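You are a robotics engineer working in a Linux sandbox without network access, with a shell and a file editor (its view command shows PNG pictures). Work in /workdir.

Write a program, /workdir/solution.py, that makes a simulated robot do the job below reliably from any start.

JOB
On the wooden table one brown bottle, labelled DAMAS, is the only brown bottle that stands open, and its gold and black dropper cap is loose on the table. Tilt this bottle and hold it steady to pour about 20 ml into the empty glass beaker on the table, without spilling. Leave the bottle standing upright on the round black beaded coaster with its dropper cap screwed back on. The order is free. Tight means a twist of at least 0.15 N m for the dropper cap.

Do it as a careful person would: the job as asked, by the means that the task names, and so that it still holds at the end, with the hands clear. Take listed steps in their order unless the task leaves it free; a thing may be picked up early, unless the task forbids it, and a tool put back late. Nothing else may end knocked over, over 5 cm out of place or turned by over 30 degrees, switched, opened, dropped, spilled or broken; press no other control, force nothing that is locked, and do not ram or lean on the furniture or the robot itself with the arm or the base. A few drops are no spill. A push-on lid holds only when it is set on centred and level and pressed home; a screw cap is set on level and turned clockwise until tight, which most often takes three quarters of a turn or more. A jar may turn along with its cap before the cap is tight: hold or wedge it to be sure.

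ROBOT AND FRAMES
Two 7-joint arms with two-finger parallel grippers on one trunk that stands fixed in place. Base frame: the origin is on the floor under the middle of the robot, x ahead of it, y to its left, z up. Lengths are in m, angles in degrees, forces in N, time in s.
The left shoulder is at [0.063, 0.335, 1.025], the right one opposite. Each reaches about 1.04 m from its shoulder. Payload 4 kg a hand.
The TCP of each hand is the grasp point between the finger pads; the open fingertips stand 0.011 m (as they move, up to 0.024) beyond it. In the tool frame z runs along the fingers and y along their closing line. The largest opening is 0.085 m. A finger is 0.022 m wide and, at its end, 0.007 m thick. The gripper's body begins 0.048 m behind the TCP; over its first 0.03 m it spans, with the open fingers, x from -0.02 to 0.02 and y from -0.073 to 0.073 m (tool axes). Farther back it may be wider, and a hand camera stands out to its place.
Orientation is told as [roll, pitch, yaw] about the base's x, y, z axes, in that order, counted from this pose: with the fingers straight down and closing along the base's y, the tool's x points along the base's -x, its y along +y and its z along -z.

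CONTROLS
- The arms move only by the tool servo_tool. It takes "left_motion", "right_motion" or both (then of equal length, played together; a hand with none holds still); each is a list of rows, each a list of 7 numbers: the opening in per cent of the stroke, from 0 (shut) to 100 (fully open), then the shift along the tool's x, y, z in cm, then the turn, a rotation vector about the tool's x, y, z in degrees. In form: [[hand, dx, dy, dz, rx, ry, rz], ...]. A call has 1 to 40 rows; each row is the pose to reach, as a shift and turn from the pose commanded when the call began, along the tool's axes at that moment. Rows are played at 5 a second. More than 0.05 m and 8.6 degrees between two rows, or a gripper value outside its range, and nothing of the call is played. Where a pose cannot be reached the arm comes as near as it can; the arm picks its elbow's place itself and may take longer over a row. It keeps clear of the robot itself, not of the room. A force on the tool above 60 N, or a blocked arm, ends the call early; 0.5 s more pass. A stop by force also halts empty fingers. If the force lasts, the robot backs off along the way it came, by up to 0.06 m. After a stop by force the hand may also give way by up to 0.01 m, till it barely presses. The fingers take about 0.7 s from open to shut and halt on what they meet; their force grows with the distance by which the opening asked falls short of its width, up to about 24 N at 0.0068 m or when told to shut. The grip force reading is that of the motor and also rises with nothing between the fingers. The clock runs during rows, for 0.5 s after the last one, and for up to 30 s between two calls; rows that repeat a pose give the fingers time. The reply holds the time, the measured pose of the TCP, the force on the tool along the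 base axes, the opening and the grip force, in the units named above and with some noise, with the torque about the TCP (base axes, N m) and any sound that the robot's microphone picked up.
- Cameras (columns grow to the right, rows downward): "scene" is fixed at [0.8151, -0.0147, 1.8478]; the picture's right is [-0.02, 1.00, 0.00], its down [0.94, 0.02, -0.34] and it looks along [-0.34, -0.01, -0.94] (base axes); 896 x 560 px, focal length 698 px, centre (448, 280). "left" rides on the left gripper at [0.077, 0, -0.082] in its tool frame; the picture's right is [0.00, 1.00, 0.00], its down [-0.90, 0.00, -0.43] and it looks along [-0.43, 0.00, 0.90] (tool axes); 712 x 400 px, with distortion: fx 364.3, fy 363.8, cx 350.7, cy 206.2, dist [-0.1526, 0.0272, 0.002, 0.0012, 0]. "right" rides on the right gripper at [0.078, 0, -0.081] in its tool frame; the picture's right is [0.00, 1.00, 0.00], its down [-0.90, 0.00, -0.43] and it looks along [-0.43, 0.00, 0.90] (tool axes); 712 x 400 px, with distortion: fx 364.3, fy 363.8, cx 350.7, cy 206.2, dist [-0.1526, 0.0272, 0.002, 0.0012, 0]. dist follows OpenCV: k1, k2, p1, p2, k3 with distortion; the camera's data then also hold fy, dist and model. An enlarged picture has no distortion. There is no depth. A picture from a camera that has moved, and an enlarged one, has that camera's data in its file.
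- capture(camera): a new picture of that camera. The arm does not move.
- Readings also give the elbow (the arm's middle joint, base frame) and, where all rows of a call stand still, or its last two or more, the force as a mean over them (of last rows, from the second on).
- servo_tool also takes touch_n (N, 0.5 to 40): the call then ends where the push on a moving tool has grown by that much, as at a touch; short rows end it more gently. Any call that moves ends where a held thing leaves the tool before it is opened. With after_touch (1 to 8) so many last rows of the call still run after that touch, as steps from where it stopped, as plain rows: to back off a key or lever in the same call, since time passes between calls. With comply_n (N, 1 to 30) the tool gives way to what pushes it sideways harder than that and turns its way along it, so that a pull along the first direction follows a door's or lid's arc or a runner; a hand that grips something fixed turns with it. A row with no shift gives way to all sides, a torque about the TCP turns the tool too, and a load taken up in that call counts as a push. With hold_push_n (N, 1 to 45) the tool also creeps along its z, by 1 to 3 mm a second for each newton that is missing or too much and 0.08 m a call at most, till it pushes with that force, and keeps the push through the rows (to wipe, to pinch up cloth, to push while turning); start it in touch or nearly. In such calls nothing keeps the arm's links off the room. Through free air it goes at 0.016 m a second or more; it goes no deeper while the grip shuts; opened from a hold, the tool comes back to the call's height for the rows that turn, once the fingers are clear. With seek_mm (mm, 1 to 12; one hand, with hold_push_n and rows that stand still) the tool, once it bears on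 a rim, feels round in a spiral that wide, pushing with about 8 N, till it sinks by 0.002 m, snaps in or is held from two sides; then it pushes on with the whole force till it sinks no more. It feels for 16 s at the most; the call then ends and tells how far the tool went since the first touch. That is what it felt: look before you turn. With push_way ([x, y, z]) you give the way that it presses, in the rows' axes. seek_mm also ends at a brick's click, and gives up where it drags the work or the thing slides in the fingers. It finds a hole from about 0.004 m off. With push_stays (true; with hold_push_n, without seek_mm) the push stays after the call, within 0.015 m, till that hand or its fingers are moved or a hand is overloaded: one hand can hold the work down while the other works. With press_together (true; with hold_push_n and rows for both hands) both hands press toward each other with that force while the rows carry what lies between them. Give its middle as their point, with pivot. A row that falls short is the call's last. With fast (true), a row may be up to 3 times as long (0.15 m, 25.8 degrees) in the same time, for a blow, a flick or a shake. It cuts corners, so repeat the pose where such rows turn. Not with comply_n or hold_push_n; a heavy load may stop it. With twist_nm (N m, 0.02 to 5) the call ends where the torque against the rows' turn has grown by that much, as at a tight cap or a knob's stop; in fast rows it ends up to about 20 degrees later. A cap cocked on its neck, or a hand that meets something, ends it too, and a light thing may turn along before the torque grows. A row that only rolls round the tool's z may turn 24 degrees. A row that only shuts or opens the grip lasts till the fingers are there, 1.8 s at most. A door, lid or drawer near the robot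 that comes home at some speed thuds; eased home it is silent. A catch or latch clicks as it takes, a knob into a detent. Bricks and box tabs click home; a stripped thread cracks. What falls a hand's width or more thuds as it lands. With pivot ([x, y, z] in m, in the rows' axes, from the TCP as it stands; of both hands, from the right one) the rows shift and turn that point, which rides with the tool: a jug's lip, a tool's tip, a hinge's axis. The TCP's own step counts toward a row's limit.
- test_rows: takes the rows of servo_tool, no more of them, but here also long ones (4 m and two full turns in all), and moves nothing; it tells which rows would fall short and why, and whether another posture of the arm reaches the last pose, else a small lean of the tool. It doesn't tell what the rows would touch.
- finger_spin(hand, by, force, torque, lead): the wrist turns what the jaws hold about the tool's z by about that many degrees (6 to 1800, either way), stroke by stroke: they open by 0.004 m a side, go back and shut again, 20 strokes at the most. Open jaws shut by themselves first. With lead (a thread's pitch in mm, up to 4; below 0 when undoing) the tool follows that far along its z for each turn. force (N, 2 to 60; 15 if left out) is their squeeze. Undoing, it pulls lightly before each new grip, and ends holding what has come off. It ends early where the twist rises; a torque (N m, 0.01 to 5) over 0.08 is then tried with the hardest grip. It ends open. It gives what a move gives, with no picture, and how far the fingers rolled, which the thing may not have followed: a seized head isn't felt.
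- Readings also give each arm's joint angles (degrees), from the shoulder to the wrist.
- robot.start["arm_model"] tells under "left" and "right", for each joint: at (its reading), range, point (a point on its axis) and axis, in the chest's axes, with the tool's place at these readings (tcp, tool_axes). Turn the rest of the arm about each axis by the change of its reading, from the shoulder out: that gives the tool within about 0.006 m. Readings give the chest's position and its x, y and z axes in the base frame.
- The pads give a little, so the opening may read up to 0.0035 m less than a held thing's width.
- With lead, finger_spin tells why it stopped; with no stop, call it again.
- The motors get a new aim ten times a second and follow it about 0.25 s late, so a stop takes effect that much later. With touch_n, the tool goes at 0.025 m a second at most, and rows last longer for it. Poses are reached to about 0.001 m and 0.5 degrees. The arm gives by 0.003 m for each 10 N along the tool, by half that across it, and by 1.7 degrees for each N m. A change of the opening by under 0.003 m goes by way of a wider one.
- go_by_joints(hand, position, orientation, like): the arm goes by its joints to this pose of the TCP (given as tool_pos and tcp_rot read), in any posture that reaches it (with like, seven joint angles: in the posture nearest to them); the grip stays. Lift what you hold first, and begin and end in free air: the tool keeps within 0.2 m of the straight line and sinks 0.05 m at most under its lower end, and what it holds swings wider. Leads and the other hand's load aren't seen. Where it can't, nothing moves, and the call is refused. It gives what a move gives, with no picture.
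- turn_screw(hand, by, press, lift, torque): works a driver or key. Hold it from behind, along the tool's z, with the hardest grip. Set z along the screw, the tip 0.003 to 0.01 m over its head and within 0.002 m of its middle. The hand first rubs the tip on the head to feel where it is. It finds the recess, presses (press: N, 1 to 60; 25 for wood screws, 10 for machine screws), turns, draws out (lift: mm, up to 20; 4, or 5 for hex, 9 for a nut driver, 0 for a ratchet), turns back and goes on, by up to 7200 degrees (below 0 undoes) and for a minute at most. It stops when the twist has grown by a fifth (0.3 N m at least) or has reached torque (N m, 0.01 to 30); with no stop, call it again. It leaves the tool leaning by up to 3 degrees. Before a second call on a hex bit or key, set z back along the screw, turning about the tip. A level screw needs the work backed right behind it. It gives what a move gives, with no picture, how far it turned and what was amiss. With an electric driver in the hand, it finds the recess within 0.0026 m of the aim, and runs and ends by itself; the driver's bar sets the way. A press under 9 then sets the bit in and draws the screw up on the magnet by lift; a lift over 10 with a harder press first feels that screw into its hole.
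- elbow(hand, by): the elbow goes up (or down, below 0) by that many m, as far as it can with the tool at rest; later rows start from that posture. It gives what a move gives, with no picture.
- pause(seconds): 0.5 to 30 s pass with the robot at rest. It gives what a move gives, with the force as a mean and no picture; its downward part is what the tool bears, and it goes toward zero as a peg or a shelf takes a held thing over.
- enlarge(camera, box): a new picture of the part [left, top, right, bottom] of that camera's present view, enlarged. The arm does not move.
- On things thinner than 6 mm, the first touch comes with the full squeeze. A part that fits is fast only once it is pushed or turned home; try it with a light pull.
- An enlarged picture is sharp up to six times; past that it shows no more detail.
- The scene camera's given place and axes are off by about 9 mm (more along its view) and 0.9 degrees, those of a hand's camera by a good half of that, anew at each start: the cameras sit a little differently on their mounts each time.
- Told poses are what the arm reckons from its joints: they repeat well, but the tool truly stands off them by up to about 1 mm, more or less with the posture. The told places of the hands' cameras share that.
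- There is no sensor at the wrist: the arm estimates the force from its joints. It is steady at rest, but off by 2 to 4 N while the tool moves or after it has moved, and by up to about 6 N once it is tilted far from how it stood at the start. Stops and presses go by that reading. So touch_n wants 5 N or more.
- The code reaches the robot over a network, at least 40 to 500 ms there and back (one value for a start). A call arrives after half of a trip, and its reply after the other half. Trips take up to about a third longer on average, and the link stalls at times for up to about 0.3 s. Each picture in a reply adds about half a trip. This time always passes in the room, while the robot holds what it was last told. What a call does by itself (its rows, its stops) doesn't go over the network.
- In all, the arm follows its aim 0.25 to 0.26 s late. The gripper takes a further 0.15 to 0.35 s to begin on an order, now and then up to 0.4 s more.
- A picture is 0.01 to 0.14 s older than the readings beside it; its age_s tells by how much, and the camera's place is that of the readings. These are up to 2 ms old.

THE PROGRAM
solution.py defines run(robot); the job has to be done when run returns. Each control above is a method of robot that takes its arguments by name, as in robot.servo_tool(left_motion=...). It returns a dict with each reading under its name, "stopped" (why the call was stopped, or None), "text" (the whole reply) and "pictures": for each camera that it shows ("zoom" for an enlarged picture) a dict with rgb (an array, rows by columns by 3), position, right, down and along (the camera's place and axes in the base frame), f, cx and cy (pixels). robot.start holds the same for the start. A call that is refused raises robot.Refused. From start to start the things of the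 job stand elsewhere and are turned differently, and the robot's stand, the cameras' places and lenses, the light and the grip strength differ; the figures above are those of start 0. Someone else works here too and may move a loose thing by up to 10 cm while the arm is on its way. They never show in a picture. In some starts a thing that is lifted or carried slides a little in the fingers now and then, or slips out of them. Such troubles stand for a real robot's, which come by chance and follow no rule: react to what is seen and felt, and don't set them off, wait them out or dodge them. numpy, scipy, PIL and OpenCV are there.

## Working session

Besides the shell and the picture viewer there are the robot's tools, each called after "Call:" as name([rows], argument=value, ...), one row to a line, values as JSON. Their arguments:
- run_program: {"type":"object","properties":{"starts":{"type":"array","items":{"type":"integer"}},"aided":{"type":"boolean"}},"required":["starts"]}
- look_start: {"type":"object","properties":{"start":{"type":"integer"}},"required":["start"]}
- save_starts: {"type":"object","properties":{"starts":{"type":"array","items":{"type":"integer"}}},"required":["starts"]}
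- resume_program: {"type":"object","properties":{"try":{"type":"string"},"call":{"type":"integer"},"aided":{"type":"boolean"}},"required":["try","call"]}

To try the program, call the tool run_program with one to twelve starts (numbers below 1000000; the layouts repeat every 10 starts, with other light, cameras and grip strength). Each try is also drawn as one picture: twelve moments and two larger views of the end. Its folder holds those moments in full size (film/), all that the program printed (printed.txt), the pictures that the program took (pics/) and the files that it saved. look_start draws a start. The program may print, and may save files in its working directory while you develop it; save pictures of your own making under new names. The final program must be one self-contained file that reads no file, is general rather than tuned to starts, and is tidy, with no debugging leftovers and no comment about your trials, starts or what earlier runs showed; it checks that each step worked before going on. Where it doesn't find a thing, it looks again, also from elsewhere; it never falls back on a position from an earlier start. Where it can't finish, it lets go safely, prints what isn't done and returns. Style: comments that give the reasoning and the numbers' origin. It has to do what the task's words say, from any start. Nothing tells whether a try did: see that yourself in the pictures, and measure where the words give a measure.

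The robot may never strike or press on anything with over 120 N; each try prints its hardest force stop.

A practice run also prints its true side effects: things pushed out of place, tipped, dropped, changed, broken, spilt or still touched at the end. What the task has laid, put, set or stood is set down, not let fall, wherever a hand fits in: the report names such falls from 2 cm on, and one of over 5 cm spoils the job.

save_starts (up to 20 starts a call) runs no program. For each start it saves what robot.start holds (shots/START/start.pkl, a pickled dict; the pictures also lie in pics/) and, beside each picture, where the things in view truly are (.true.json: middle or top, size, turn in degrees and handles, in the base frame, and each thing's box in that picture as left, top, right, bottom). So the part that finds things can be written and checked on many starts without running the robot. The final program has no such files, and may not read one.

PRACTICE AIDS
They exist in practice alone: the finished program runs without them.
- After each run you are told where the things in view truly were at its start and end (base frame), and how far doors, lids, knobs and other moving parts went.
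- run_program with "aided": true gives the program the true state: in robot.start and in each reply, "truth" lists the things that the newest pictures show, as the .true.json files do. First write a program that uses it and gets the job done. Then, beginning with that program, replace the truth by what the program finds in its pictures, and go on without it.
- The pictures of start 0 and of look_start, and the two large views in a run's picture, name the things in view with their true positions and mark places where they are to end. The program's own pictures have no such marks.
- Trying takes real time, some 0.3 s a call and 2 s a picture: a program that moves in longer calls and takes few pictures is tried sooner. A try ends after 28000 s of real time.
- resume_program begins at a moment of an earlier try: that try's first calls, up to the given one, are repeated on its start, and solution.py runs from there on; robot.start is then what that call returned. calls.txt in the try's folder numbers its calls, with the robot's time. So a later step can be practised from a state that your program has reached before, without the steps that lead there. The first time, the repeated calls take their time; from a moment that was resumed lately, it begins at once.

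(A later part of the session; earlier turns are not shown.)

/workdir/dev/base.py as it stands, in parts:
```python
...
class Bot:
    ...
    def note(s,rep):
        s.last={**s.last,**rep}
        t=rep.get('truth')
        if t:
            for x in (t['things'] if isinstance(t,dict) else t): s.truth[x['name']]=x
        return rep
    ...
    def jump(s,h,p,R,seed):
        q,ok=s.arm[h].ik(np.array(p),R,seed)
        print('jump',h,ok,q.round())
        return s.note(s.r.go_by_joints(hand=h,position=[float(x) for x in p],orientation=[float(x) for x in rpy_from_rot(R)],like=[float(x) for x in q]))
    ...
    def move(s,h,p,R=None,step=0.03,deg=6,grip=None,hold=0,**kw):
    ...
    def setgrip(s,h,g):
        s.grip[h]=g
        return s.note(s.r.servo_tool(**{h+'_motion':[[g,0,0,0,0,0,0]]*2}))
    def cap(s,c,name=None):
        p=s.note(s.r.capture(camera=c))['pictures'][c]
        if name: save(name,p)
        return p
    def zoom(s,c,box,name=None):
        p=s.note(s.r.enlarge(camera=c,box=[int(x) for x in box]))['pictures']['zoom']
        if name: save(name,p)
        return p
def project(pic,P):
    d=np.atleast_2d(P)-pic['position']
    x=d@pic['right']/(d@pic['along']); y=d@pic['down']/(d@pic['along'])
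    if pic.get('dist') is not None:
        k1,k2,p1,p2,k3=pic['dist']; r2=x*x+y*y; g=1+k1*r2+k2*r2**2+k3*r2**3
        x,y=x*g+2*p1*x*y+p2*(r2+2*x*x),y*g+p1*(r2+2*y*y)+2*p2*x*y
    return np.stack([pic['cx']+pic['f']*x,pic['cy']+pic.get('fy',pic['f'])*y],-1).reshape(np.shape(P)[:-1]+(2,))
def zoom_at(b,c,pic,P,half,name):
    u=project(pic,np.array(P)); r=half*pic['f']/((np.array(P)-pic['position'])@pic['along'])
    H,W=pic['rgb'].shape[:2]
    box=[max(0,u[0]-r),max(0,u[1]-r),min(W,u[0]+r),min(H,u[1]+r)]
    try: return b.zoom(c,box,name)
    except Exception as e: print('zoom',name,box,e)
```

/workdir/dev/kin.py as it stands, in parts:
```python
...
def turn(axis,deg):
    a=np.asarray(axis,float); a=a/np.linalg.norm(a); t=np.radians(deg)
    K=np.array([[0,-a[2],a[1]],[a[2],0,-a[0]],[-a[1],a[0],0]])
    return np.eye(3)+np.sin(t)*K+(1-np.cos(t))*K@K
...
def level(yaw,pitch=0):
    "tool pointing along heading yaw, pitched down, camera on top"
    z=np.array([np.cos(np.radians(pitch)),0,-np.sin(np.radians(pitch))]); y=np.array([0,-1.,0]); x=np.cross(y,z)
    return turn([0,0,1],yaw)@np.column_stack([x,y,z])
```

```bash
cd /workdir/runs/002_start0; ls . pics film; head -c 3500 printed.txt; cat calls.txt; cat > /workdir/dev/mont.py <<'E'
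import sys,cv2,numpy as np
def mont(files,out,cols=3,w=640,h=480):
    ims=[]
    for f in files:
        im=cv2.imread(f) if isinstance(f,str) else f
        if im is None: continue
        s=min(w/im.shape[1],h/im.shape[0]); im=cv2.resize(im,None,fx=s,fy=s,interpolation=cv2.INTER_AREA if s<1 else cv2.INTER_CUBIC)
        c=np.zeros((h,w,3),np.uint8); c[:im.shape[0],:im.shape[1]]=im[:h,:w]
        if isinstance(f,str): cv2.putText(c,'/'.join(f.split('/')[-2:])[-34:],(3,14),0,0.45,(0,255,255),1)
        ims.append(c)
    while len(ims)%cols: ims.append(np.zeros((h,w,3),np.uint8))
    cv2.imwrite(out,np.vstack([np.hstack(ims[i:i+cols]) for i in range(0,len(ims),cols)]))
if __name__=='__main__':
    mont(sys.argv[5:],sys.argv[1],int(sys.argv[2]),int(sys.argv[3]),int(sys.argv[4]))
E
python3 /workdir/dev/mont.py /tmp/a.png 3 600 500 l1.png l2.png r2.png l2b.png l2n.png l1c.png r2k.png r2c.png sc2.png;python3 /workdir/dev/mont.py /tmp/b.png 4 450 450 s_*.png
```

```text
.:
calls.txt
film
film.png
l1.pkl
l1.png
l1b.pkl
l1b.png
l1c.pkl
l1c.png
l2.pkl
l2.png
l2b.pkl
l2b.png
l2n.pkl
l2n.png
pics
printed.txt
r1.pkl
r1.png
r1k.pkl
r1k.png
r2.pkl
r2.png
r2b.pkl
r2b.png
r2c.pkl
r2c.png
r2k.pkl
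r2k.png
r2o.pkl
r2o.png
s_b.pkl
s_b.png
s_c.pkl
s_c.png
s_k.pkl
s_k.png
s_o.pkl
s_o.png
sc1.pkl
sc1.png
sc2.pkl
sc2.png
solution.py

film:
00_0s.png
01_0s.png
02_9s.png
03_9s.png
04_20s.png
05_20s.png
06_20s.png
07_20s.png
08_24s.png
09_24s.png
10_25s.png
11_25s.png

pics:
000_left.json
000_left.png
000_right.json
000_right.png
000_scene.json
000_scene.png
001_zoom.json
001_zoom.png
002_zoom.json
002_zoom.png
003_zoom.json
003_zoom.png
004_zoom.json
004_zoom.png
009_scene.json
009_scene.png
010_left.json
010_left.png
011_zoom.json
011_zoom.png
012_zoom.json
012_zoom.png
013_right.json
013_right.png
014_zoom.json
014_zoom.png
016_left.json
016_left.png
017_zoom.json
017_zoom.png
018_zoom.json
018_zoom.png
020_right.json
020_right.png
021_zoom.json
021_zoom.png
022_zoom.json
022_zoom.png
023_zoom.json
023_zoom.png
024_zoom.json
024_zoom.png
025_scene.json
025_scene.png
[{'name': 'dropper bottle', 'centre': [0.77, 0.05, 1.003], 'size': [0.048, 0.048, 0.127], 'yaw': -90.0, 'tilt': 0, 'foot_top_z': [0.94, 1.067]}, {'name': 'glass beaker', 'centre': [0.679, -0.158, 0.977], 'size': [0.054, 0.054, 0.073], 'yaw': -172.0, 'tilt': 0, 'foot_top_z': [0.94, 1.013]}, {'name': 'beaded black coaster', 'centre': [0.601, -0.026, 0.951], 'size': [0.125, 0.125, 0.021], 'yaw': 81.0, 'tilt': 0, 'foot_top_z': [0.94, 0.961]}, {'name': 'dropper cap', 'centre': [0.677, 0.11, 0.955], 'size': [0.029, 0.029, 0.131], 'yaw': -90.0, 'tilt': 90, 'foot_top_z': [0.94, 0.969]}]
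jump left True [ 17.  15.   1. 127.  14. -42.  -9.]
time_s: 9.2
left_tool_pos: [0.627, 0.1167, 1.1307]
left_tcp_rot: [-0.4, 79.9, 154.4]
left_wrist_force: [-2.9, -0.3, 0.2]
left_ft_torque: [0.19, -0.02, 0.22]
left_width: 0.0851
left_grip_force: 0.1
left_joint angles: [16.0, 14.9, 0.3, 126.8, 13.9, -42.2, -8.8]
left_elbow: [0.1649, 0.305, 1.431]
right_tool_pos: [0.3602, -0.1088, 1.2242]
right_tcp_rot: [0.0, 0.0, 0.0]
right_wrist_force: [-0.4, -0.3, -0.6]
right_ft_torque: [0.17, -0.06, 0.06]
right_width: 0.0851
right_grip_force: 0.1
right_joint angles: [31.7, 10.2, -6.0, 62.4, 1.1, 107.4, 142.7]
right_elbow: [0.126, -0.2959, 1.439]
chest position: [-0.0, 0.0, 1.0249]
chest axes: [[1.0, 0.0, 0.0], [0.0, 1.0, 0.0], [0.0, 0.0, 1.0]]
dict_keys(['stopped', 'text', 'time_s', 'left_tool_pos', 'left_tcp_rot', 'left_wrist_force', 'left_ft_torque', 'left_width', 'left_grip_force', 'left_joint angles', 'left_elbow', 'right_tool_pos', 'right_tcp_rot', 'right_wrist_force', 'right_ft_torque', 'right_width', 'right_grip_force', 'right_joint angles', 'right_elbow', 'chest position', 'chest axes', 'truth', 'pictures'])
jump right True [-20.  20.   6. 122.  80. -72. -39.]
time_s: 22.3
left_tool_pos: [0.6901, 0.087, 1.0388]
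left_tcp_rot: [-0.5, 80.0, 154.3]
left_wrist_force: [-2.2, 0.1, 1.3]
left_ft_torque: [0.1, 0.11, 0.37]
left_width: 0.0851
left_grip_force: 0.2
left_joint angles: [18.1, 33.7, 0.8, 120.1, 9.6, -54.1, -4.6]
left_elbow: [0.2841, 0.2631, 1.375]
right_tool_pos: [0.5812, -0.2552, 1.1217]
right_tcp_rot: [0.7, 80.1, -134.2]
right_wrist_force: [1.1, -3.8, -3.2]
right_ft_torque: [0.54, -0.42, 0.32]
right_width: 0.0851
right_grip_force: 0.0
right_joint angles: [-21.9, 19.6, 3.9, 121.9, 80.2, -71.2, -38.7]
right_elbow: [0.1889, -0.3881, 1.4209]
left joints allow a turn about the tool's z of: [350.0, -350.0]
chest position: [-0.0, 0.0, 1.0249]
chest axes: [[1.0, 0.0, 0.0], [0.0, 1.0, 0.0], [0.0, 0.0, 1.0]] dict_keys([])
[{'name': 'dropper bottle', 'centre': [0.77, 0.05, 1.003], 'size': [0.048, 0.048, 0.127], 'yaw': -90.0, 'tilt': 0, 'foot_top_z': [0.94, 1.067]}, {'name': 'glass beaker', 'centre': [0.679, -0.158, 0.977], 'size': [0.054, 0.054, 0.073], 'yaw': -172.0, 'tilt': 0, 'foot_top_z': [0.94, 1.013]}, {'name': 'beaded black coaster', 'centre': [0.601, -0.026, 0.951], 'size': [0.125, 0.125, 0.021], 'yaw': 81.0, 'tilt': 0, 'foot_top_z': [0.94, 0.961]}, {'name': 'dropper cap', 'centre': [0.677, 0.11, 0.955], 'size': [0.029, 0.029, 0.131], 'yaw': -90.0, 'tilt': 90, 'foot_top_z': [0.94, 0.969]}, {'name': 'small glass funnel', 'centre': [0.856, 0.166, 0.985], 'size': [0.048, 0.045, 0.09], 'yaw': -90.0, 'tilt': 180, 'foot_top_z': [0.94, 1.03]}, {'name': 'short plastic pipette', 'centre': [0.8, 0.231, 0.945], 'size': [0.013, 0.013, 0.156], 'yaw': 178.0, 'tilt': 88, 'foot_top_z': [0.934, 0.956]}, {'name': 'short plastic pipette', 'centre': [0.833, -0.244, 0.945], 'size': [0.013, 01 0.1 s enlarge
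2 0.2 s enlarge
3 0.3 s enlarge
4 0.4 s enlarge
5 9.2 s go_by_joints
6 20.4 s go_by_joints
7 20.4 s capture
8 20.6 s capture
9 20.6 s enlarge
10 20.7 s enlarge
11 20.8 s capture
12 20.9 s enlarge
13 22.3 s servo_tool
14 22.4 s capture
15 22.5 s enlarge
16 22.6 s enlarge
17 23.9 s servo_tool
18 24.0 s capture
19 24.1 s enlarge
20 24.2 s enlarge
21 24.3 s enlarge
22 24.4 s enlarge
23 24.5 s capture
```

View /tmp/a.png

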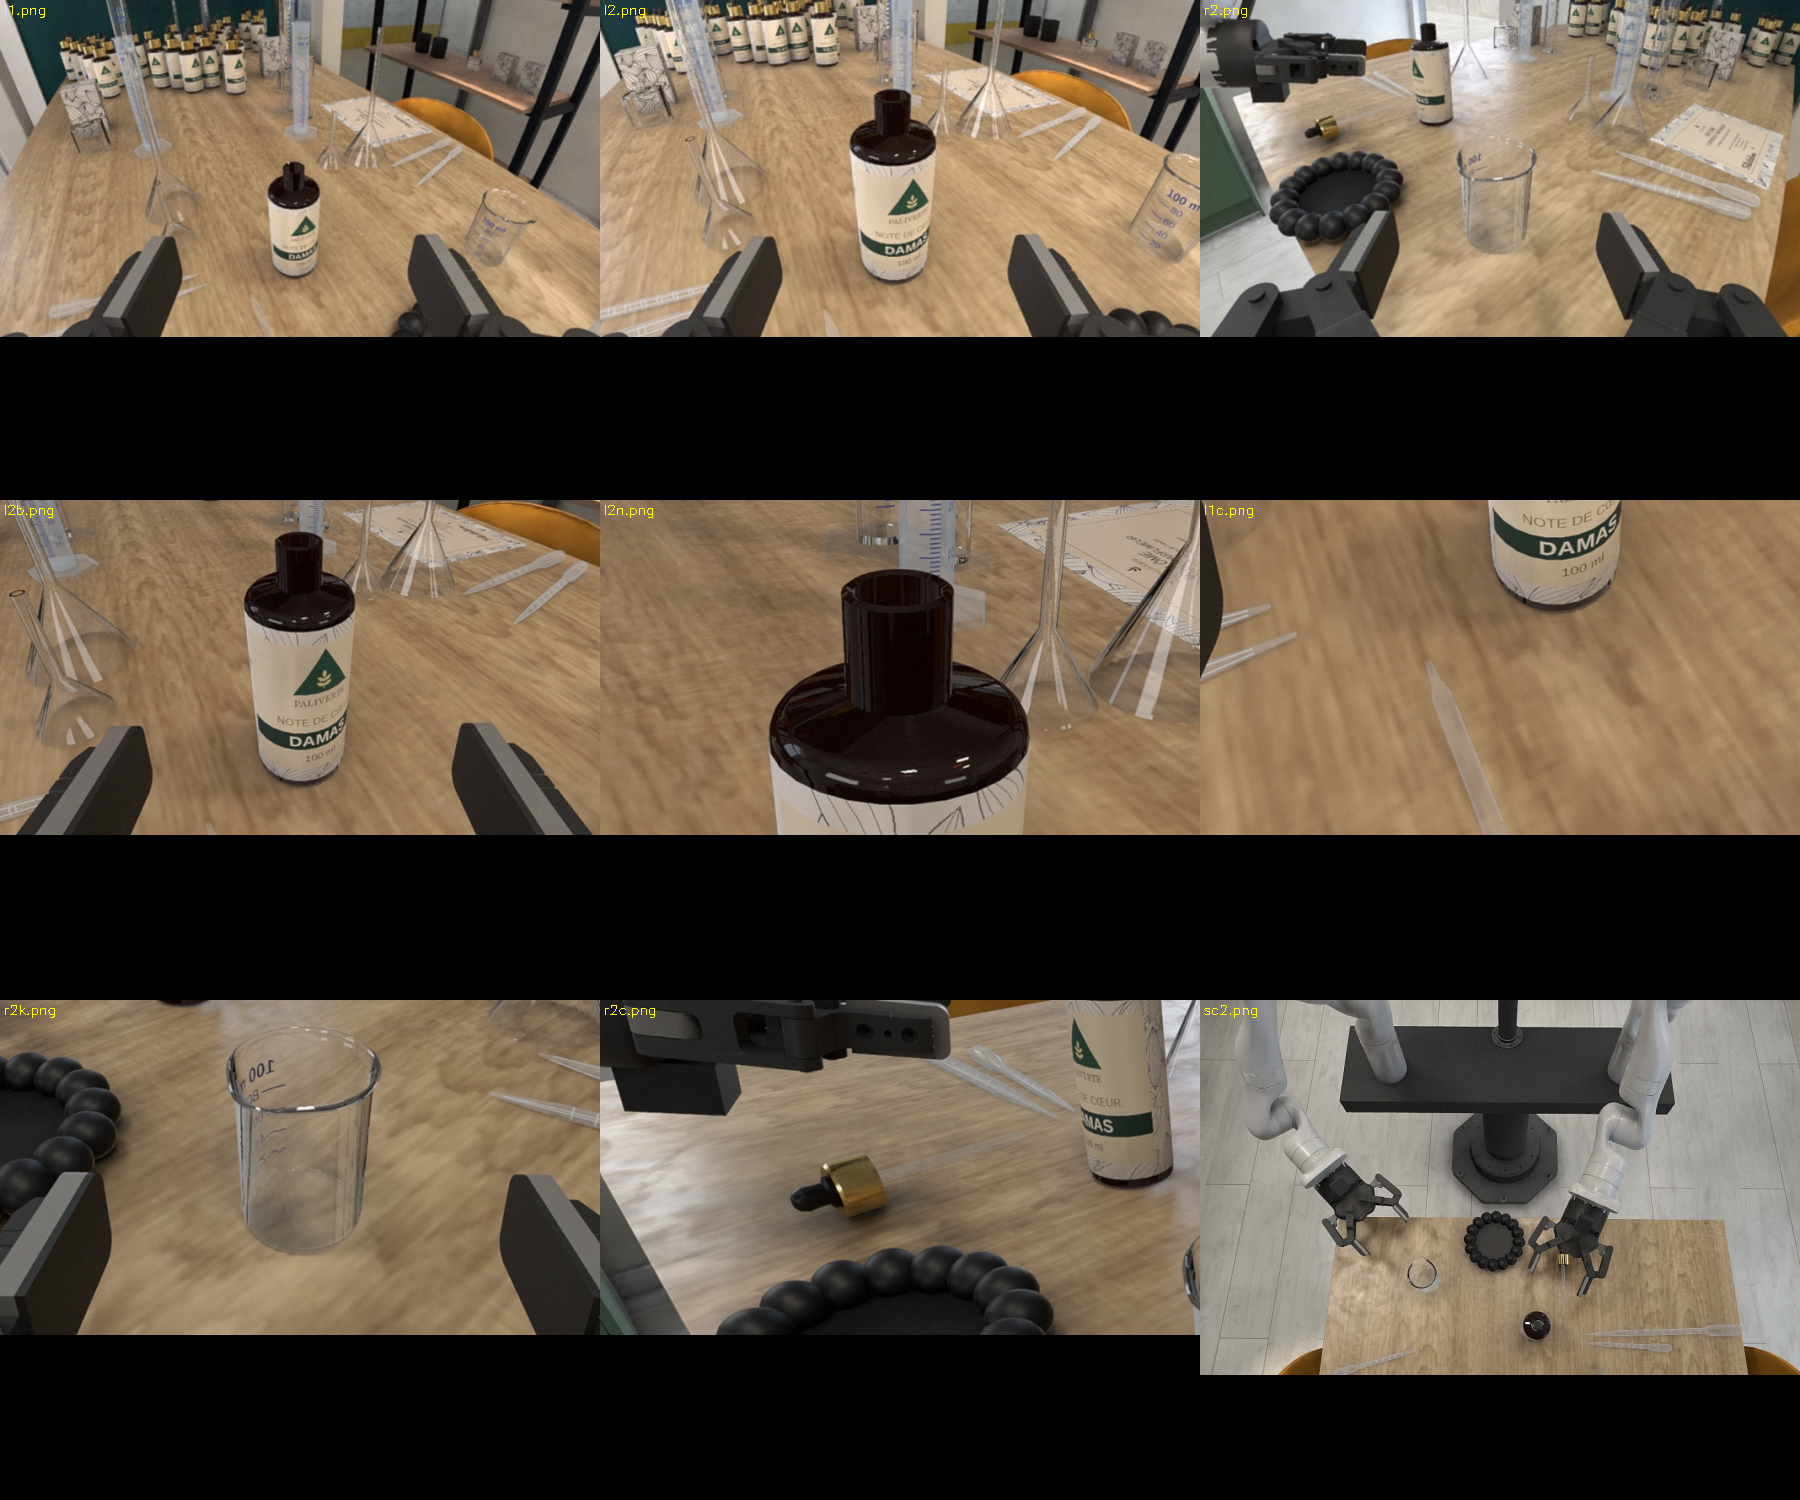

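View /tmp/b.png

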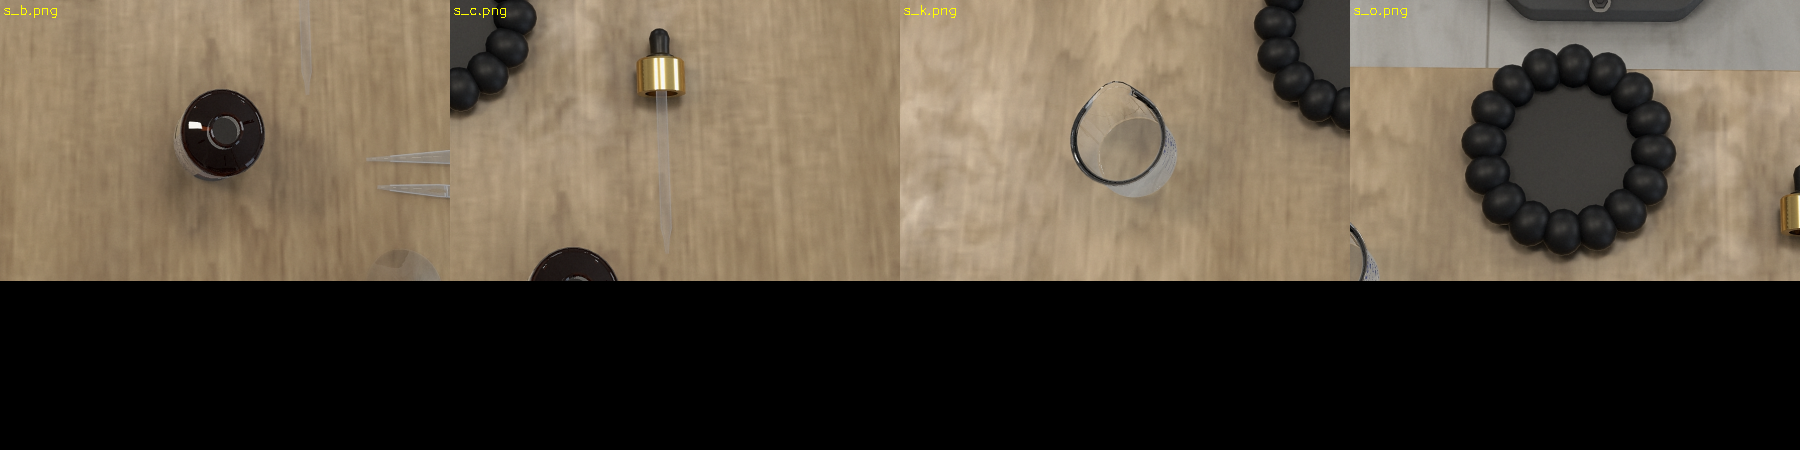

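```bash
cd /workdir; cat > dev/e2.py <<'E'
def run(robot):
    b=Bot(robot)
    T=b.truth
    B=np.array(T['dropper bottle']['centre']); K=np.array(T['glass beaker']['centre'])
    Z=0.94
    seed=[30,50,0,120,0,-60,0]
    psi=-25; R=level(psi,10); hg=0.065
    G=np.array([B[0],B[1],Z+hg])
    b.jump('left',G-R[:,2]*0.12+[0,0,0.1],R,seed)
    R2=level(45,0)
    b.jump('right',K-R2[:,2]*0.16+[0,0,0.14],R2,seed)
    b.move('right',np.r_[K[:2],Z+0.075]-R2[:,2]*0.14)
    b.move('left',G-R[:,2]*0.08)
    b.cap('right','side')
    b.move('left',G,step=0.015)
    rep=b.note(robot.pause(seconds=2)); print(rep['left_wrist_force'])
    rep=b.setgrip('left',0); print(rep['text'])
    b.cap('left','held')
    rep=b.note(robot.pause(seconds=2)); print(rep['left_wrist_force'])
    b.move('left',G+[0,0,0.08],step=0.015)
    for i in range(3):
        rep=b.note(robot.pause(seconds=2)); print(rep['left_wrist_force'],rep['left_ft_torque'])
    f=np.array([np.cos(np.radians(psi)),np.sin(np.radians(psi)),0]); u=np.cross(f,[0,0,1])
    def pose(th):
        Q=turn(f,th)
        lip=np.r_[K[:2],Z+0.073]-0.006*u+[0,0,0.03+max(0,70-th)*0.0009]
        return lip-Q@(np.array([0,0,0.127-hg])+0.0095*u),Q@R
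    b.move('left',*pose(0),step=0.015)
    for th in (20,40,50): b.move('left',*pose(th),deg=4)
    p=b.cap('right','r50'); b.cap('left','l50'); b.cap('scene','s50')
    for th in range(54,92,2):
        b.move('left',*pose(th),deg=1)
        rep=b.note(robot.pause(seconds=2))
        zoom_at(b,'right',p,K+[0,0,0.015],0.06,'p%02d'%th)
        print(th,rep['time_s'],rep['left_wrist_force'],rep['left_ft_torque'],[t for t in b.last['truth'] if 'beaker' in t['name'] or 'bottle' in t['name']])
    b.cap('left','l90')
    for th in (70,50,20,0): b.move('left',*pose(th),deg=4)
    b.cap('scene','s_end')
    zoom_at(b,'right',p,K,0.04,'end')
    b.move('left',G+[0,0,0.08]); b.move('left',G,step=0.01); b.setgrip('left',100); b.move('left',G-R[:,2]*0.08)
E
cat dev/kin.py dev/base.py dev/e2.py > solution.py
```

```text
(no output)
```

Call:
run_program(starts=[0], aided=true)

```text
start 0: the program ran to its end; ended at 136 s after 89 calls; force stops 0; side effects: spilled 19 ml or g; something was spilt; picture: runs/003_start0/film.png
truly, at the start (base frame, m): dropper bottle middle [0.77, 0.05, 1.003], turned -90.0 degrees; glass beaker middle [0.679, -0.158, 0.977], turned -172.0 degrees; beaded black coaster middle [0.601, -0.026, 0.951], turned 81.0 degrees; dropper cap middle [0.677, 0.11, 0.955], turned -90.0 degrees
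truly, at the end (base frame, m): dropper bottle middle [0.771, 0.05, 1.003], turned -91.0 degrees; glass beaker middle [0.662, -0.189, 0.977], turned -168.0 degrees; beaded black coaster middle [0.601, -0.026, 0.951], turned 81.0 degrees; dropper cap middle [0.677, 0.11, 0.955], turned -90.0 degrees; small glass funnel middle [0.856, 0.166, 0.985], turned -90.0 degrees; short plastic pipette middle [0.8, 0.231, 0.945], turned 178.0 degrees; long glass funnel middle [0.925, 0.163, 1.045], turned -90.0 degrees; short plastic pipette middle [0.833, -0.244, 0.945], turned 16.0 degrees; long plastic pipette middle [0.775, 0.296, 0.947], turned -177.0 degrees; small glass funnel middle [0.925, -0.089, 0.985], turned -90.0 degrees; short plastic pipette middle [0.876, -0.247, 0.945], turned 6.0 degrees; long glass funnel middle [0.915, -0.151, 1.043], turned -90.0 degrees; plastic measuring cylinder middle [1.035, -0.09, 1.04], turned 90.0 degrees; plastic measuring cylinder middle [1.105, 0.176, 1.04], turned 82.0 degrees; small measuring cylinder middle [1.085, -0.133, 1.004], turned 30.0 degrees
.189, 0.977], 'size': [0.054, 0.054, 0.073], 'yaw': -168.0, 'tilt': 0, 'foot_top_z': [0.94, 1.013]}]
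78 98.3 [-2.2, 1.5, -1.4] [0.21, 0.0, -0.07] [{'name': 'dropper bottle', 'centre': [0.708, -0.095, 1.039], 'size': [0.048, 0.048, 0.127], 'yaw': -50.0, 'tilt': 78, 'foot_top_z': [0.994, 1.083]}, {'name': 'glass beaker', 'centre': [0.662, -0.189, 0.977], 'size': [0.054, 0.054, 0.073], 'yaw': -168.0, 'tilt': 0, 'foot_top_z': [0.94, 1.013]}]
80 102.1 [-3.6, 0.8, -2.9] [0.11, -0.12, 0.1] [{'name': 'dropper bottle', 'centre': [0.708, -0.094, 1.041], 'size': [0.048, 0.048, 0.127], 'yaw': -45.0, 'tilt': 80, 'foot_top_z': [0.999, 1.084]}, {'name': 'glass beaker', 'centre': [0.662, -0.189, 0.977], 'size': [0.054, 0.054, 0.073], 'yaw': -168.0, 'tilt': 0, 'foot_top_z': [0.94, 1.013]}]
82 105.7 [-3.3, 0.2, -2.7] [-0.03, -0.17, 0.27] [{'name': 'dropper bottle', 'centre': [0.709, -0.095, 1.044], 'size': [0.048, 0.048, 0.127], 'yaw': -43.0, 'tilt': 82, 'foot_top_z': [1.003, 1.084]}, {'name': 'glass beaker', 'centre': [0.662, -0.189, 0.977], 'size': [0.054, 0.054, 0.073], 'yaw': -168.0, 'tilt': 0, 'foot_top_z': [0.94, 1.013]}]
84 109.5 [-4.2, -0.1, -1.7] [0.16, -0.14, 0.26] [{'name': 'dropper bottle', 'centre': [0.708, -0.095, 1.045], 'size': [0.048, 0.048, 0.127], 'yaw': -38.0, 'tilt': 84, 'foot_top_z': [1.007, 1.084]}, {'name': 'glass beaker', 'centre': [0.662, -0.189, 0.977], 'size': [0.054, 0.054, 0.073], 'yaw': -168.0, 'tilt': 0, 'foot_top_z': [0.94, 1.013]}]
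86 113.1 [-4.1, 1.9, -1.8] [0.1, -0.07, -0.04] [{'name': 'dropper bottle', 'centre': [0.709, -0.095, 1.048], 'size': [0.048, 0.048, 0.127], 'yaw': -34.0, 'tilt': 86, 'foot_top_z': [1.012, 1.084]}, {'name': 'glass beaker', 'centre': [0.662, -0.189, 0.977], 'size': [0.054, 0.054, 0.073], 'yaw': -168.0, 'tilt': 0, 'foot_top_z': [0.94, 1.013]}]
88 116.9 [-2.3, 1.8, -2.2] [0.11, -0.16, -0.01] [{'name': 'dropper bottle', 'centre': [0.708, -0.095, 1.05], 'size': [0.048, 0.048, 0.127], 'yaw': -30.0, 'tilt': 88, 'foot_top_z': [1.016, 1.084]}, {'name': 'glass beaker', 'centre': [0.662, -0.189, 0.977], 'size': [0.054, 0.054, 0.073], 'yaw': -168.0, 'tilt': 0, 'foot_top_z': [0.94, 1.013]}]
90 120.7 [-1.7, 0.1, -1.7] [0.15, -0.08, 0.2] [{'name': 'dropper bottle', 'centre': [0.707, -0.096, 1.053], 'size': [0.048, 0.048, 0.127], 'yaw': -25.0, 'tilt': 90, 'foot_top_z': [1.021, 1.084]}, {'name': 'glass beaker', 'centre': [0.662, -0.189, 0.977], 'size': [0.054, 0.054, 0.073], 'yaw': -168.0, 'tilt': 0, 'foot_top_z': [0.94, 1.013]}]
```

```bash
cd /workdir/runs/003_start0; cut -c1-330 printed.txt | head -50;  python3 /workdir/dev/mont.py /tmp/a.png 3 640 360 side.png held.png r50.png l50.png s50.png p5[48].png p6[26].png p7*.png p8[26].png l90.png end.png
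```

```text
jump left True [ 17.  20.   1. 121.  12. -41.  -8.]
jump right True [-21.  27.  10. 127.  75. -88. -26.]
[-2.3, 0.7, 0.5]
time_s: 28.8
left_tool_pos: [0.7703, 0.0501, 1.0048]
left_tcp_rot: [0.0, 79.9, 155.0]
left_wrist_force: [-2.2, 1.7, -0.2]
left_mean force: [-2.35, 1.23, 0.46]
left_ft_torque: [0.08, -0.03, 0.02]
left_width: 0.0445
left_grip_force: 23.7
left_joint angles: [19.5, 44.3, 0.7, 103.9, 8.0, -48.4, -4.8]
left_elbow: [0.3391, 0.237, 1.326]
right_tool_pos: [0.5799, -0.2566, 1.0156]
right_tcp_rot: [131.1, 89.8, -4.1]
right_wrist_force: [2.3, -4.3, -2.6]
right_mean force: [2.04, -4.15, -2.52]
right_ft_torque: [0.4, -0.27, 0.43]
right_width: 0.0851
right_grip_force: 0.0
right_joint angles: [-21.5, 44.2, 6.0, 128.6, 70.3, -91.6, -8.2]
right_elbow: [0.3311, -0.4429, 1.326]
left joints allow a turn about the tool's z of: [340.0, -340.0]
chest position: [-0.0, 0.0, 1.0249]
chest axes: [[1.0, 0.0, 0.0], [0.0, 1.0, 0.0], [0.0, 0.0, 1.0]]
[-2.5, 1.5, -0.3]
[-2.6, 0.4, -2.2] [0.08, -0.17, 0.15]
[-2.6, 0.1, -2.2] [0.1, -0.18, 0.16]
[-2.3, 0.1, -2.0] [0.12, -0.14, 0.19]
54 53.3 [-3.3, 1.4, -1.4] [0.07, 0.01, 0.17] [{'name': 'dropper bottle', 'centre': [0.706, -0.101, 1.027], 'size': [0.048, 0.048, 0.127], 'yaw': -77.0, 'tilt': 54, 'foot_top_z': [0.964, 1.09]}, {'name': 'glass beaker', 'centre': [0.662, -0.189, 0.977], 'size': [0.054, 0.054, 0.073], 'yaw': -168.0, 'tilt': 0, 'foot_top_z': [0.94,
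56 57.0 [-3.0, 0.3, -1.8] [0.1, -0.05, 0.22] [{'name': 'dropper bottle', 'centre': [0.706, -0.1, 1.029], 'size': [0.048, 0.048, 0.127], 'yaw': -76.0, 'tilt': 56, 'foot_top_z': [0.967, 1.09]}, {'name': 'glass beaker', 'centre': [0.662, -0.189, 0.977], 'size': [0.054, 0.054, 0.073], 'yaw': -168.0, 'tilt': 0, 'foot_top_z': [0.94, 1
58 60.8 [-2.4, -0.1, -1.3] [0.01, 0.05, 0.24] [{'name': 'dropper bottle', 'centre': [0.706, -0.1, 1.028], 'size': [0.048, 0.048, 0.127], 'yaw': -74.0, 'tilt': 58, 'foot_top_z': [0.967, 1.089]}, {'name': 'glass beaker', 'centre': [0.662, -0.189, 0.977], 'size': [0.054, 0.054, 0.073], 'yaw': -168.0, 'tilt': 0, 'foot_top_z': [0.94,
60 64.6 [-3.7, 1.3, -2.9] [0.0, -0.23, 0.16] [{'name': 'dropper bottle', 'centre': [0.707, -0.099, 1.028], 'size': [0.048, 0.048, 0.127], 'yaw': -72.0, 'tilt': 60, 'foot_top_z': [0.969, 1.088]}, {'name': 'glass beaker', 'centre': [0.662, -0.189, 0.977], 'size': [0.054, 0.054, 0.073], 'yaw': -168.0, 'tilt': 0, 'foot_top_z': [0.94
62 68.2 [-2.5, 1.5, -2.4] [-0.01, -0.11, 0.04] [{'name': 'dropper bottle', 'centre': [0.707, -0.098, 1.029], 'size': [0.048, 0.048, 0.127], 'yaw': -71.0, 'tilt': 62, 'foot_top_z': [0.971, 1.087]}, {'name': 'glass beaker', 'centre': [0.662, -0.189, 0.977], 'size': [0.054, 0.054, 0.073], 'yaw': -168.0, 'tilt': 0, 'foot_top_z': [0.
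64 72.1 [-3.0, 1.3, -1.8] [0.06, 0.0, 0.06] [{'name': 'dropper bottle', 'centre': [0.707, -0.097, 1.029], 'size': [0.048, 0.048, 0.127], 'yaw': -68.0, 'tilt': 64, 'foot_top_z': [0.973, 1.086]}, {'name': 'glass beaker', 'centre': [0.662, -0.189, 0.977], 'size': [0.054, 0.054, 0.073], 'yaw': -168.0, 'tilt': 0, 'foot_top_z': [0.94,
66 75.7 [-2.8, 1.0, -1.8] [0.06, -0.04, 0.08] [{'name': 'dropper bottle', 'centre': [0.707, -0.097, 1.029], 'size': [0.048, 0.048, 0.127], 'yaw': -67.0, 'tilt': 66, 'foot_top_z': [0.974, 1.084]}, {'name': 'glass beaker', 'centre': [0.662, -0.189, 0.977], 'size': [0.054, 0.054, 0.073], 'yaw': -168.0, 'tilt': 0, 'foot_top_z': [0.9
68 79.5 [-2.5, 1.6, -2.7] [-0.08, -0.25, 0.0] [{'name': 'dropper bottle', 'centre': [0.708, -0.097, 1.03], 'size': [0.048, 0.048, 0.127], 'yaw': -64.0, 'tilt': 68, 'foot_top_z': [0.977, 1.083]}, {'name': 'glass beaker', 'centre': [0.662, -0.189, 0.977], 'size': [0.054, 0.054, 0.073], 'yaw': -168.0, 'tilt': 0, 'foot_top_z': [0.94
70 83.1 [-3.5, 1.6, -1.8] [0.02, -0.1, 0.0] [{'name': 'dropper bottle', 'centre': [0.708, -0.096, 1.03], 'size': [0.048, 0.048, 0.127], 'yaw': -62.0, 'tilt': 70, 'foot_top_z': [0.978, 1.082]}, {'name': 'glass beaker', 'centre': [0.662, -0.189, 0.977], 'size': [0.054, 0.054, 0.073], 'yaw': -168.0, 'tilt': 0, 'foot_top_z': [0.94, 
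72 86.9 [-2.4, 1.0, -2.3] [-0.05, -0.21, 0.12] [{'name': 'dropper bottle', 'centre': [0.708, -0.095, 1.033], 'size': [0.048, 0.048, 0.127], 'yaw': -60.0, 'tilt': 72, 'foot_top_z': [0.983, 1.083]}, {'name': 'glass beaker', 'centre': [0.662, -0.189, 0.977], 'size': [0.054, 0.054, 0.073], 'yaw': -168.0, 'tilt': 0, 'foot_top_z': [0.
74 90.7 [-2.6, 1.5, -2.7] [0.09, -0.23, 0.03] [{'name': 'dropper bottle', 'centre': [0.708, -0.095, 1.034], 'size': [0.048, 0.048, 0.127], 'yaw': -56.0, 'tilt': 74, 'foot_top_z': [0.986, 1.082]}, {'name': 'glass beaker', 'centre': [0.662, -0.189, 0.977], 'size': [0.054, 0.054, 0.073], 'yaw': -168.0, 'tilt': 0, 'foot_top_z': [0.9
76 94.5 [-3.1, 1.9, -2.7] [0.08, -0.19, -0.09] [{'name': 'dropper bottle', 'centre': [0.709, -0.095, 1.037], 'size': [0.048, 0.048, 0.127], 'yaw': -53.0, 'tilt': 76, 'foot_top_z': [0.991, 1.083]}, {'name': 'glass beaker', 'centre': [0.662, -0.189, 0.977], 'size': [0.054, 0.054, 0.073], 'yaw': -168.0, 'tilt': 0, 'foot_top_z': [0.
78 98.3 [-2.2, 1.5, -1.4] [0.21, 0.0, -0.07] [{'name': 'dropper bottle', 'centre': [0.708, -0.095, 1.039], 'size': [0.048, 0.048, 0.127], 'yaw': -50.0, 'tilt': 78, 'foot_top_z': [0.994, 1.083]}, {'name': 'glass beaker', 'centre': [0.662, -0.189, 0.977], 'size': [0.054, 0.054, 0.073], 'yaw': -168.0, 'tilt': 0, 'foot_top_z': [0.94
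80 102.1 [-3.6, 0.8, -2.9] [0.11, -0.12, 0.1] [{'name': 'dropper bottle', 'centre': [0.708, -0.094, 1.041], 'size': [0.048, 0.048, 0.127], 'yaw': -45.0, 'tilt': 80, 'foot_top_z': [0.999, 1.084]}, {'name': 'glass beaker', 'centre': [0.662, -0.189, 0.977], 'size': [0.054, 0.054, 0.073], 'yaw': -168.0, 'tilt': 0, 'foot_top_z': [0.9
82 105.7 [-3.3, 0.2, -2.7] [-0.03, -0.17, 0.27] [{'name': 'dropper bottle', 'centre': [0.709, -0.095, 1.044], 'size': [0.048, 0.048, 0.127], 'yaw': -43.0, 'tilt': 82, 'foot_top_z': [1.003, 1.084]}, {'name': 'glass beaker', 'centre': [0.662, -0.189, 0.977], 'size': [0.054, 0.054, 0.073], 'yaw': -168.0, 'tilt': 0, 'foot_top_z': [0
84 109.5 [-4.2, -0.1, -1.7] [0.16, -0.14, 0.26] [{'name': 'dropper bottle', 'centre': [0.708, -0.095, 1.045], 'size': [0.048, 0.048, 0.127], 'yaw': -38.0, 'tilt': 84, 'foot_top_z': [1.007, 1.084]}, {'name': 'glass beaker', 'centre': [0.662, -0.189, 0.977], 'size': [0.054, 0.054, 0.073], 'yaw': -168.0, 'tilt': 0, 'foot_top_z': [0
86 113.1 [-4.1, 1.9, -1.8] [0.1, -0.07, -0.04] [{'name': 'dropper bottle', 'centre': [0.709, -0.095, 1.048], 'size': [0.048, 0.048, 0.127], 'yaw': -34.0, 'tilt': 86, 'foot_top_z': [1.012, 1.084]}, {'name': 'glass beaker', 'centre': [0.662, -0.189, 0.977], 'size': [0.054, 0.054, 0.073], 'yaw': -168.0, 'tilt': 0, 'foot_top_z': [0.
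88 116.9 [-2.3, 1.8, -2.2] [0.11, -0.16, -0.01] [{'name': 'dropper bottle', 'centre': [0.708, -0.095, 1.05], 'size': [0.048, 0.048, 0.127], 'yaw': -30.0, 'tilt': 88, 'foot_top_z': [1.016, 1.084]}, {'name': 'glass beaker', 'centre': [0.662, -0.189, 0.977], 'size': [0.054, 0.054, 0.073], 'yaw': -168.0, 'tilt': 0, 'foot_top_z': [0.
90 120.7 [-1.7, 0.1, -1.7] [0.15, -0.08, 0.2] [{'name': 'dropper bottle', 'centre': [0.707, -0.096, 1.053], 'size': [0.048, 0.048, 0.127], 'yaw': -25.0, 'tilt': 90, 'foot_top_z': [1.021, 1.084]}, {'name': 'glass beaker', 'centre': [0.662, -0.189, 0.977], 'size': [0.054, 0.054, 0.073], 'yaw': -168.0, 'tilt': 0, 'foot_top_z': [0.9
```

View /tmp/a.png

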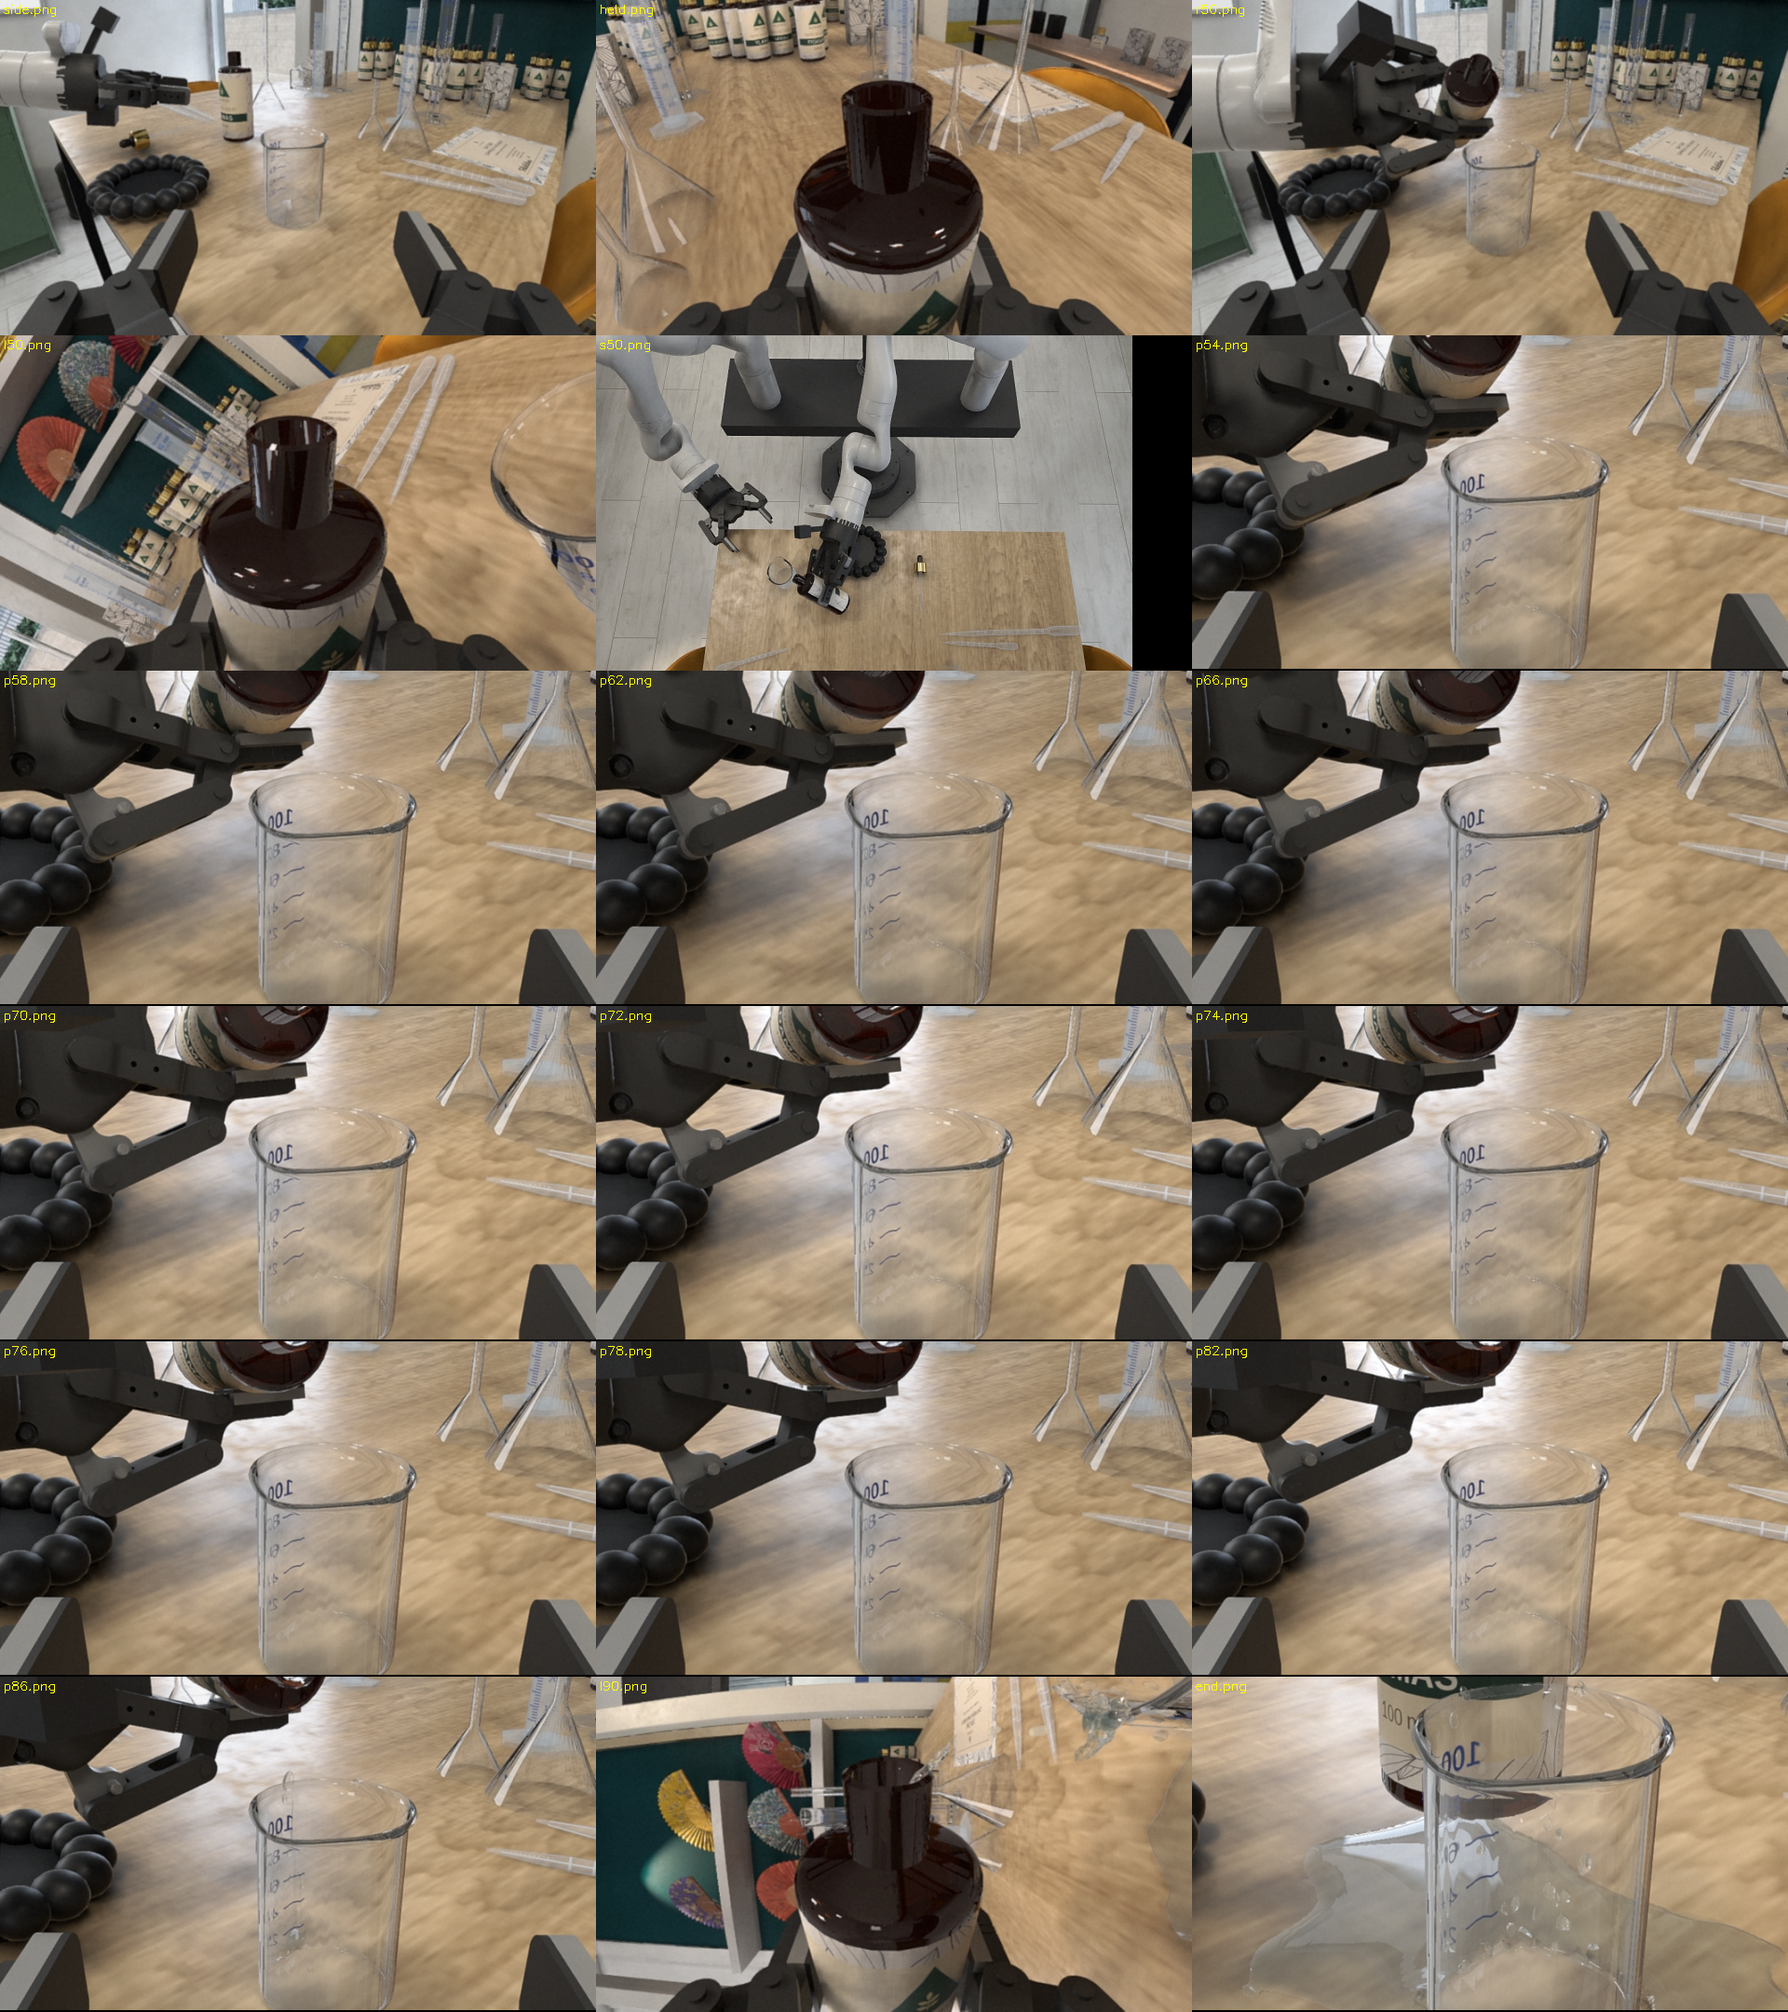

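```bash
cd /workdir; cat > dev/e2.py <<'E'
def run(robot):
    b=Bot(robot)
    T=b.truth
    B=np.array(T['dropper bottle']['centre']); K=np.array(T['glass beaker']['centre'])
    Z=0.94
    seed=[30,50,0,120,0,-60,0]
    psi=-25; R=level(psi,5); hg=0.065
    G=np.array([B[0],B[1],Z+hg])
    b.jump('left',G-R[:,2]*0.12+[0,0,0.1],R,seed)
    R2=level(60,20)@turn([0,0,1],180)
    cam=np.array([0.078,0,-0.081])
    W=np.r_[K[:2],Z+0.045]-level(60,0)[:,2]*0.2-R2@cam
    b.jump('right',W+[0,0,0.12],R2,[-20,30,0,120,70,-70,140])
    b.move('right',W)
    b.move('left',G-R[:,2]*0.08)
    b.cap('right','side')
    b.move('left',G,step=0.015)
    rep=b.setgrip('left',0)
    b.move('left',G+[0,0,0.09],step=0.015)
    f=np.array([np.cos(np.radians(psi)),np.sin(np.radians(psi)),0]); u=np.cross(f,[0,0,1])
    def pose(th):
        Q=turn(f,th)
        lip=np.r_[K[:2],Z+0.073]-0.008*u+[0,0,0.025+0.127*max(0,np.cos(np.radians(th))-0.15)]
        return lip-Q@(np.array([0,0,0.127-hg])+0.0095*u),Q@R
    b.move('left',*pose(0),step=0.015)
    for th in (20,40,60,76): b.move('left',*pose(th),deg=4)
    p=b.cap('right','r50'); b.cap('left','l50'); b.cap('scene','s50')
    def look(n):
        u=project(p,np.r_[K[:2],Z+0.018]); r=0.036*p['f']/0.2
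        b.zoom('right',[u[0]-r,u[1]-r*400/712,u[0]+r,u[1]+r*400/712],n)
        print(n,b.last['time_s'])
    for th in (78,80,82,84,86,88,90):
        b.move('left',*pose(th),deg=1)
        for k in range(4 if th>80 else 1):
            rep=b.note(robot.pause(seconds=1))
            look('p%02d_%d'%(th,k))
        b.cap('right','w%d'%th)
        b.cap('left','l%d'%th)
    for k in range(4):
        rep=b.note(robot.pause(seconds=2))
        look('p90_%d'%(4+k))
    for th in (76,): b.move('left',*pose(th),deg=4)
    b.note(robot.pause(seconds=2)); look('q')
    for th in (60,40,20,0): b.move('left',*pose(th),deg=4)
    b.move('left',G+[0,0,0.09]); b.move('left',G,step=0.01); b.setgrip('left',100); b.move('left',G-R[:,2]*0.08)
    look('q2')
    b.move('right',W+[0,0,0.05]); p=b.cap('right','hi');zoom_at(b,'right',p,K-[0,0,0.02],0.03,'end1')
    p=b.cap('left','hil');zoom_at(b,'left',p,K-[0,0,0.02],0.03,'end2')
    p=b.cap('scene');zoom_at(b,'scene',p,K-[0,0,0.02],0.05,'end3')
    print(b.last['truth'])
E
cat dev/kin.py dev/base.py dev/e2.py > solution.py
```

```text
(no output)
```

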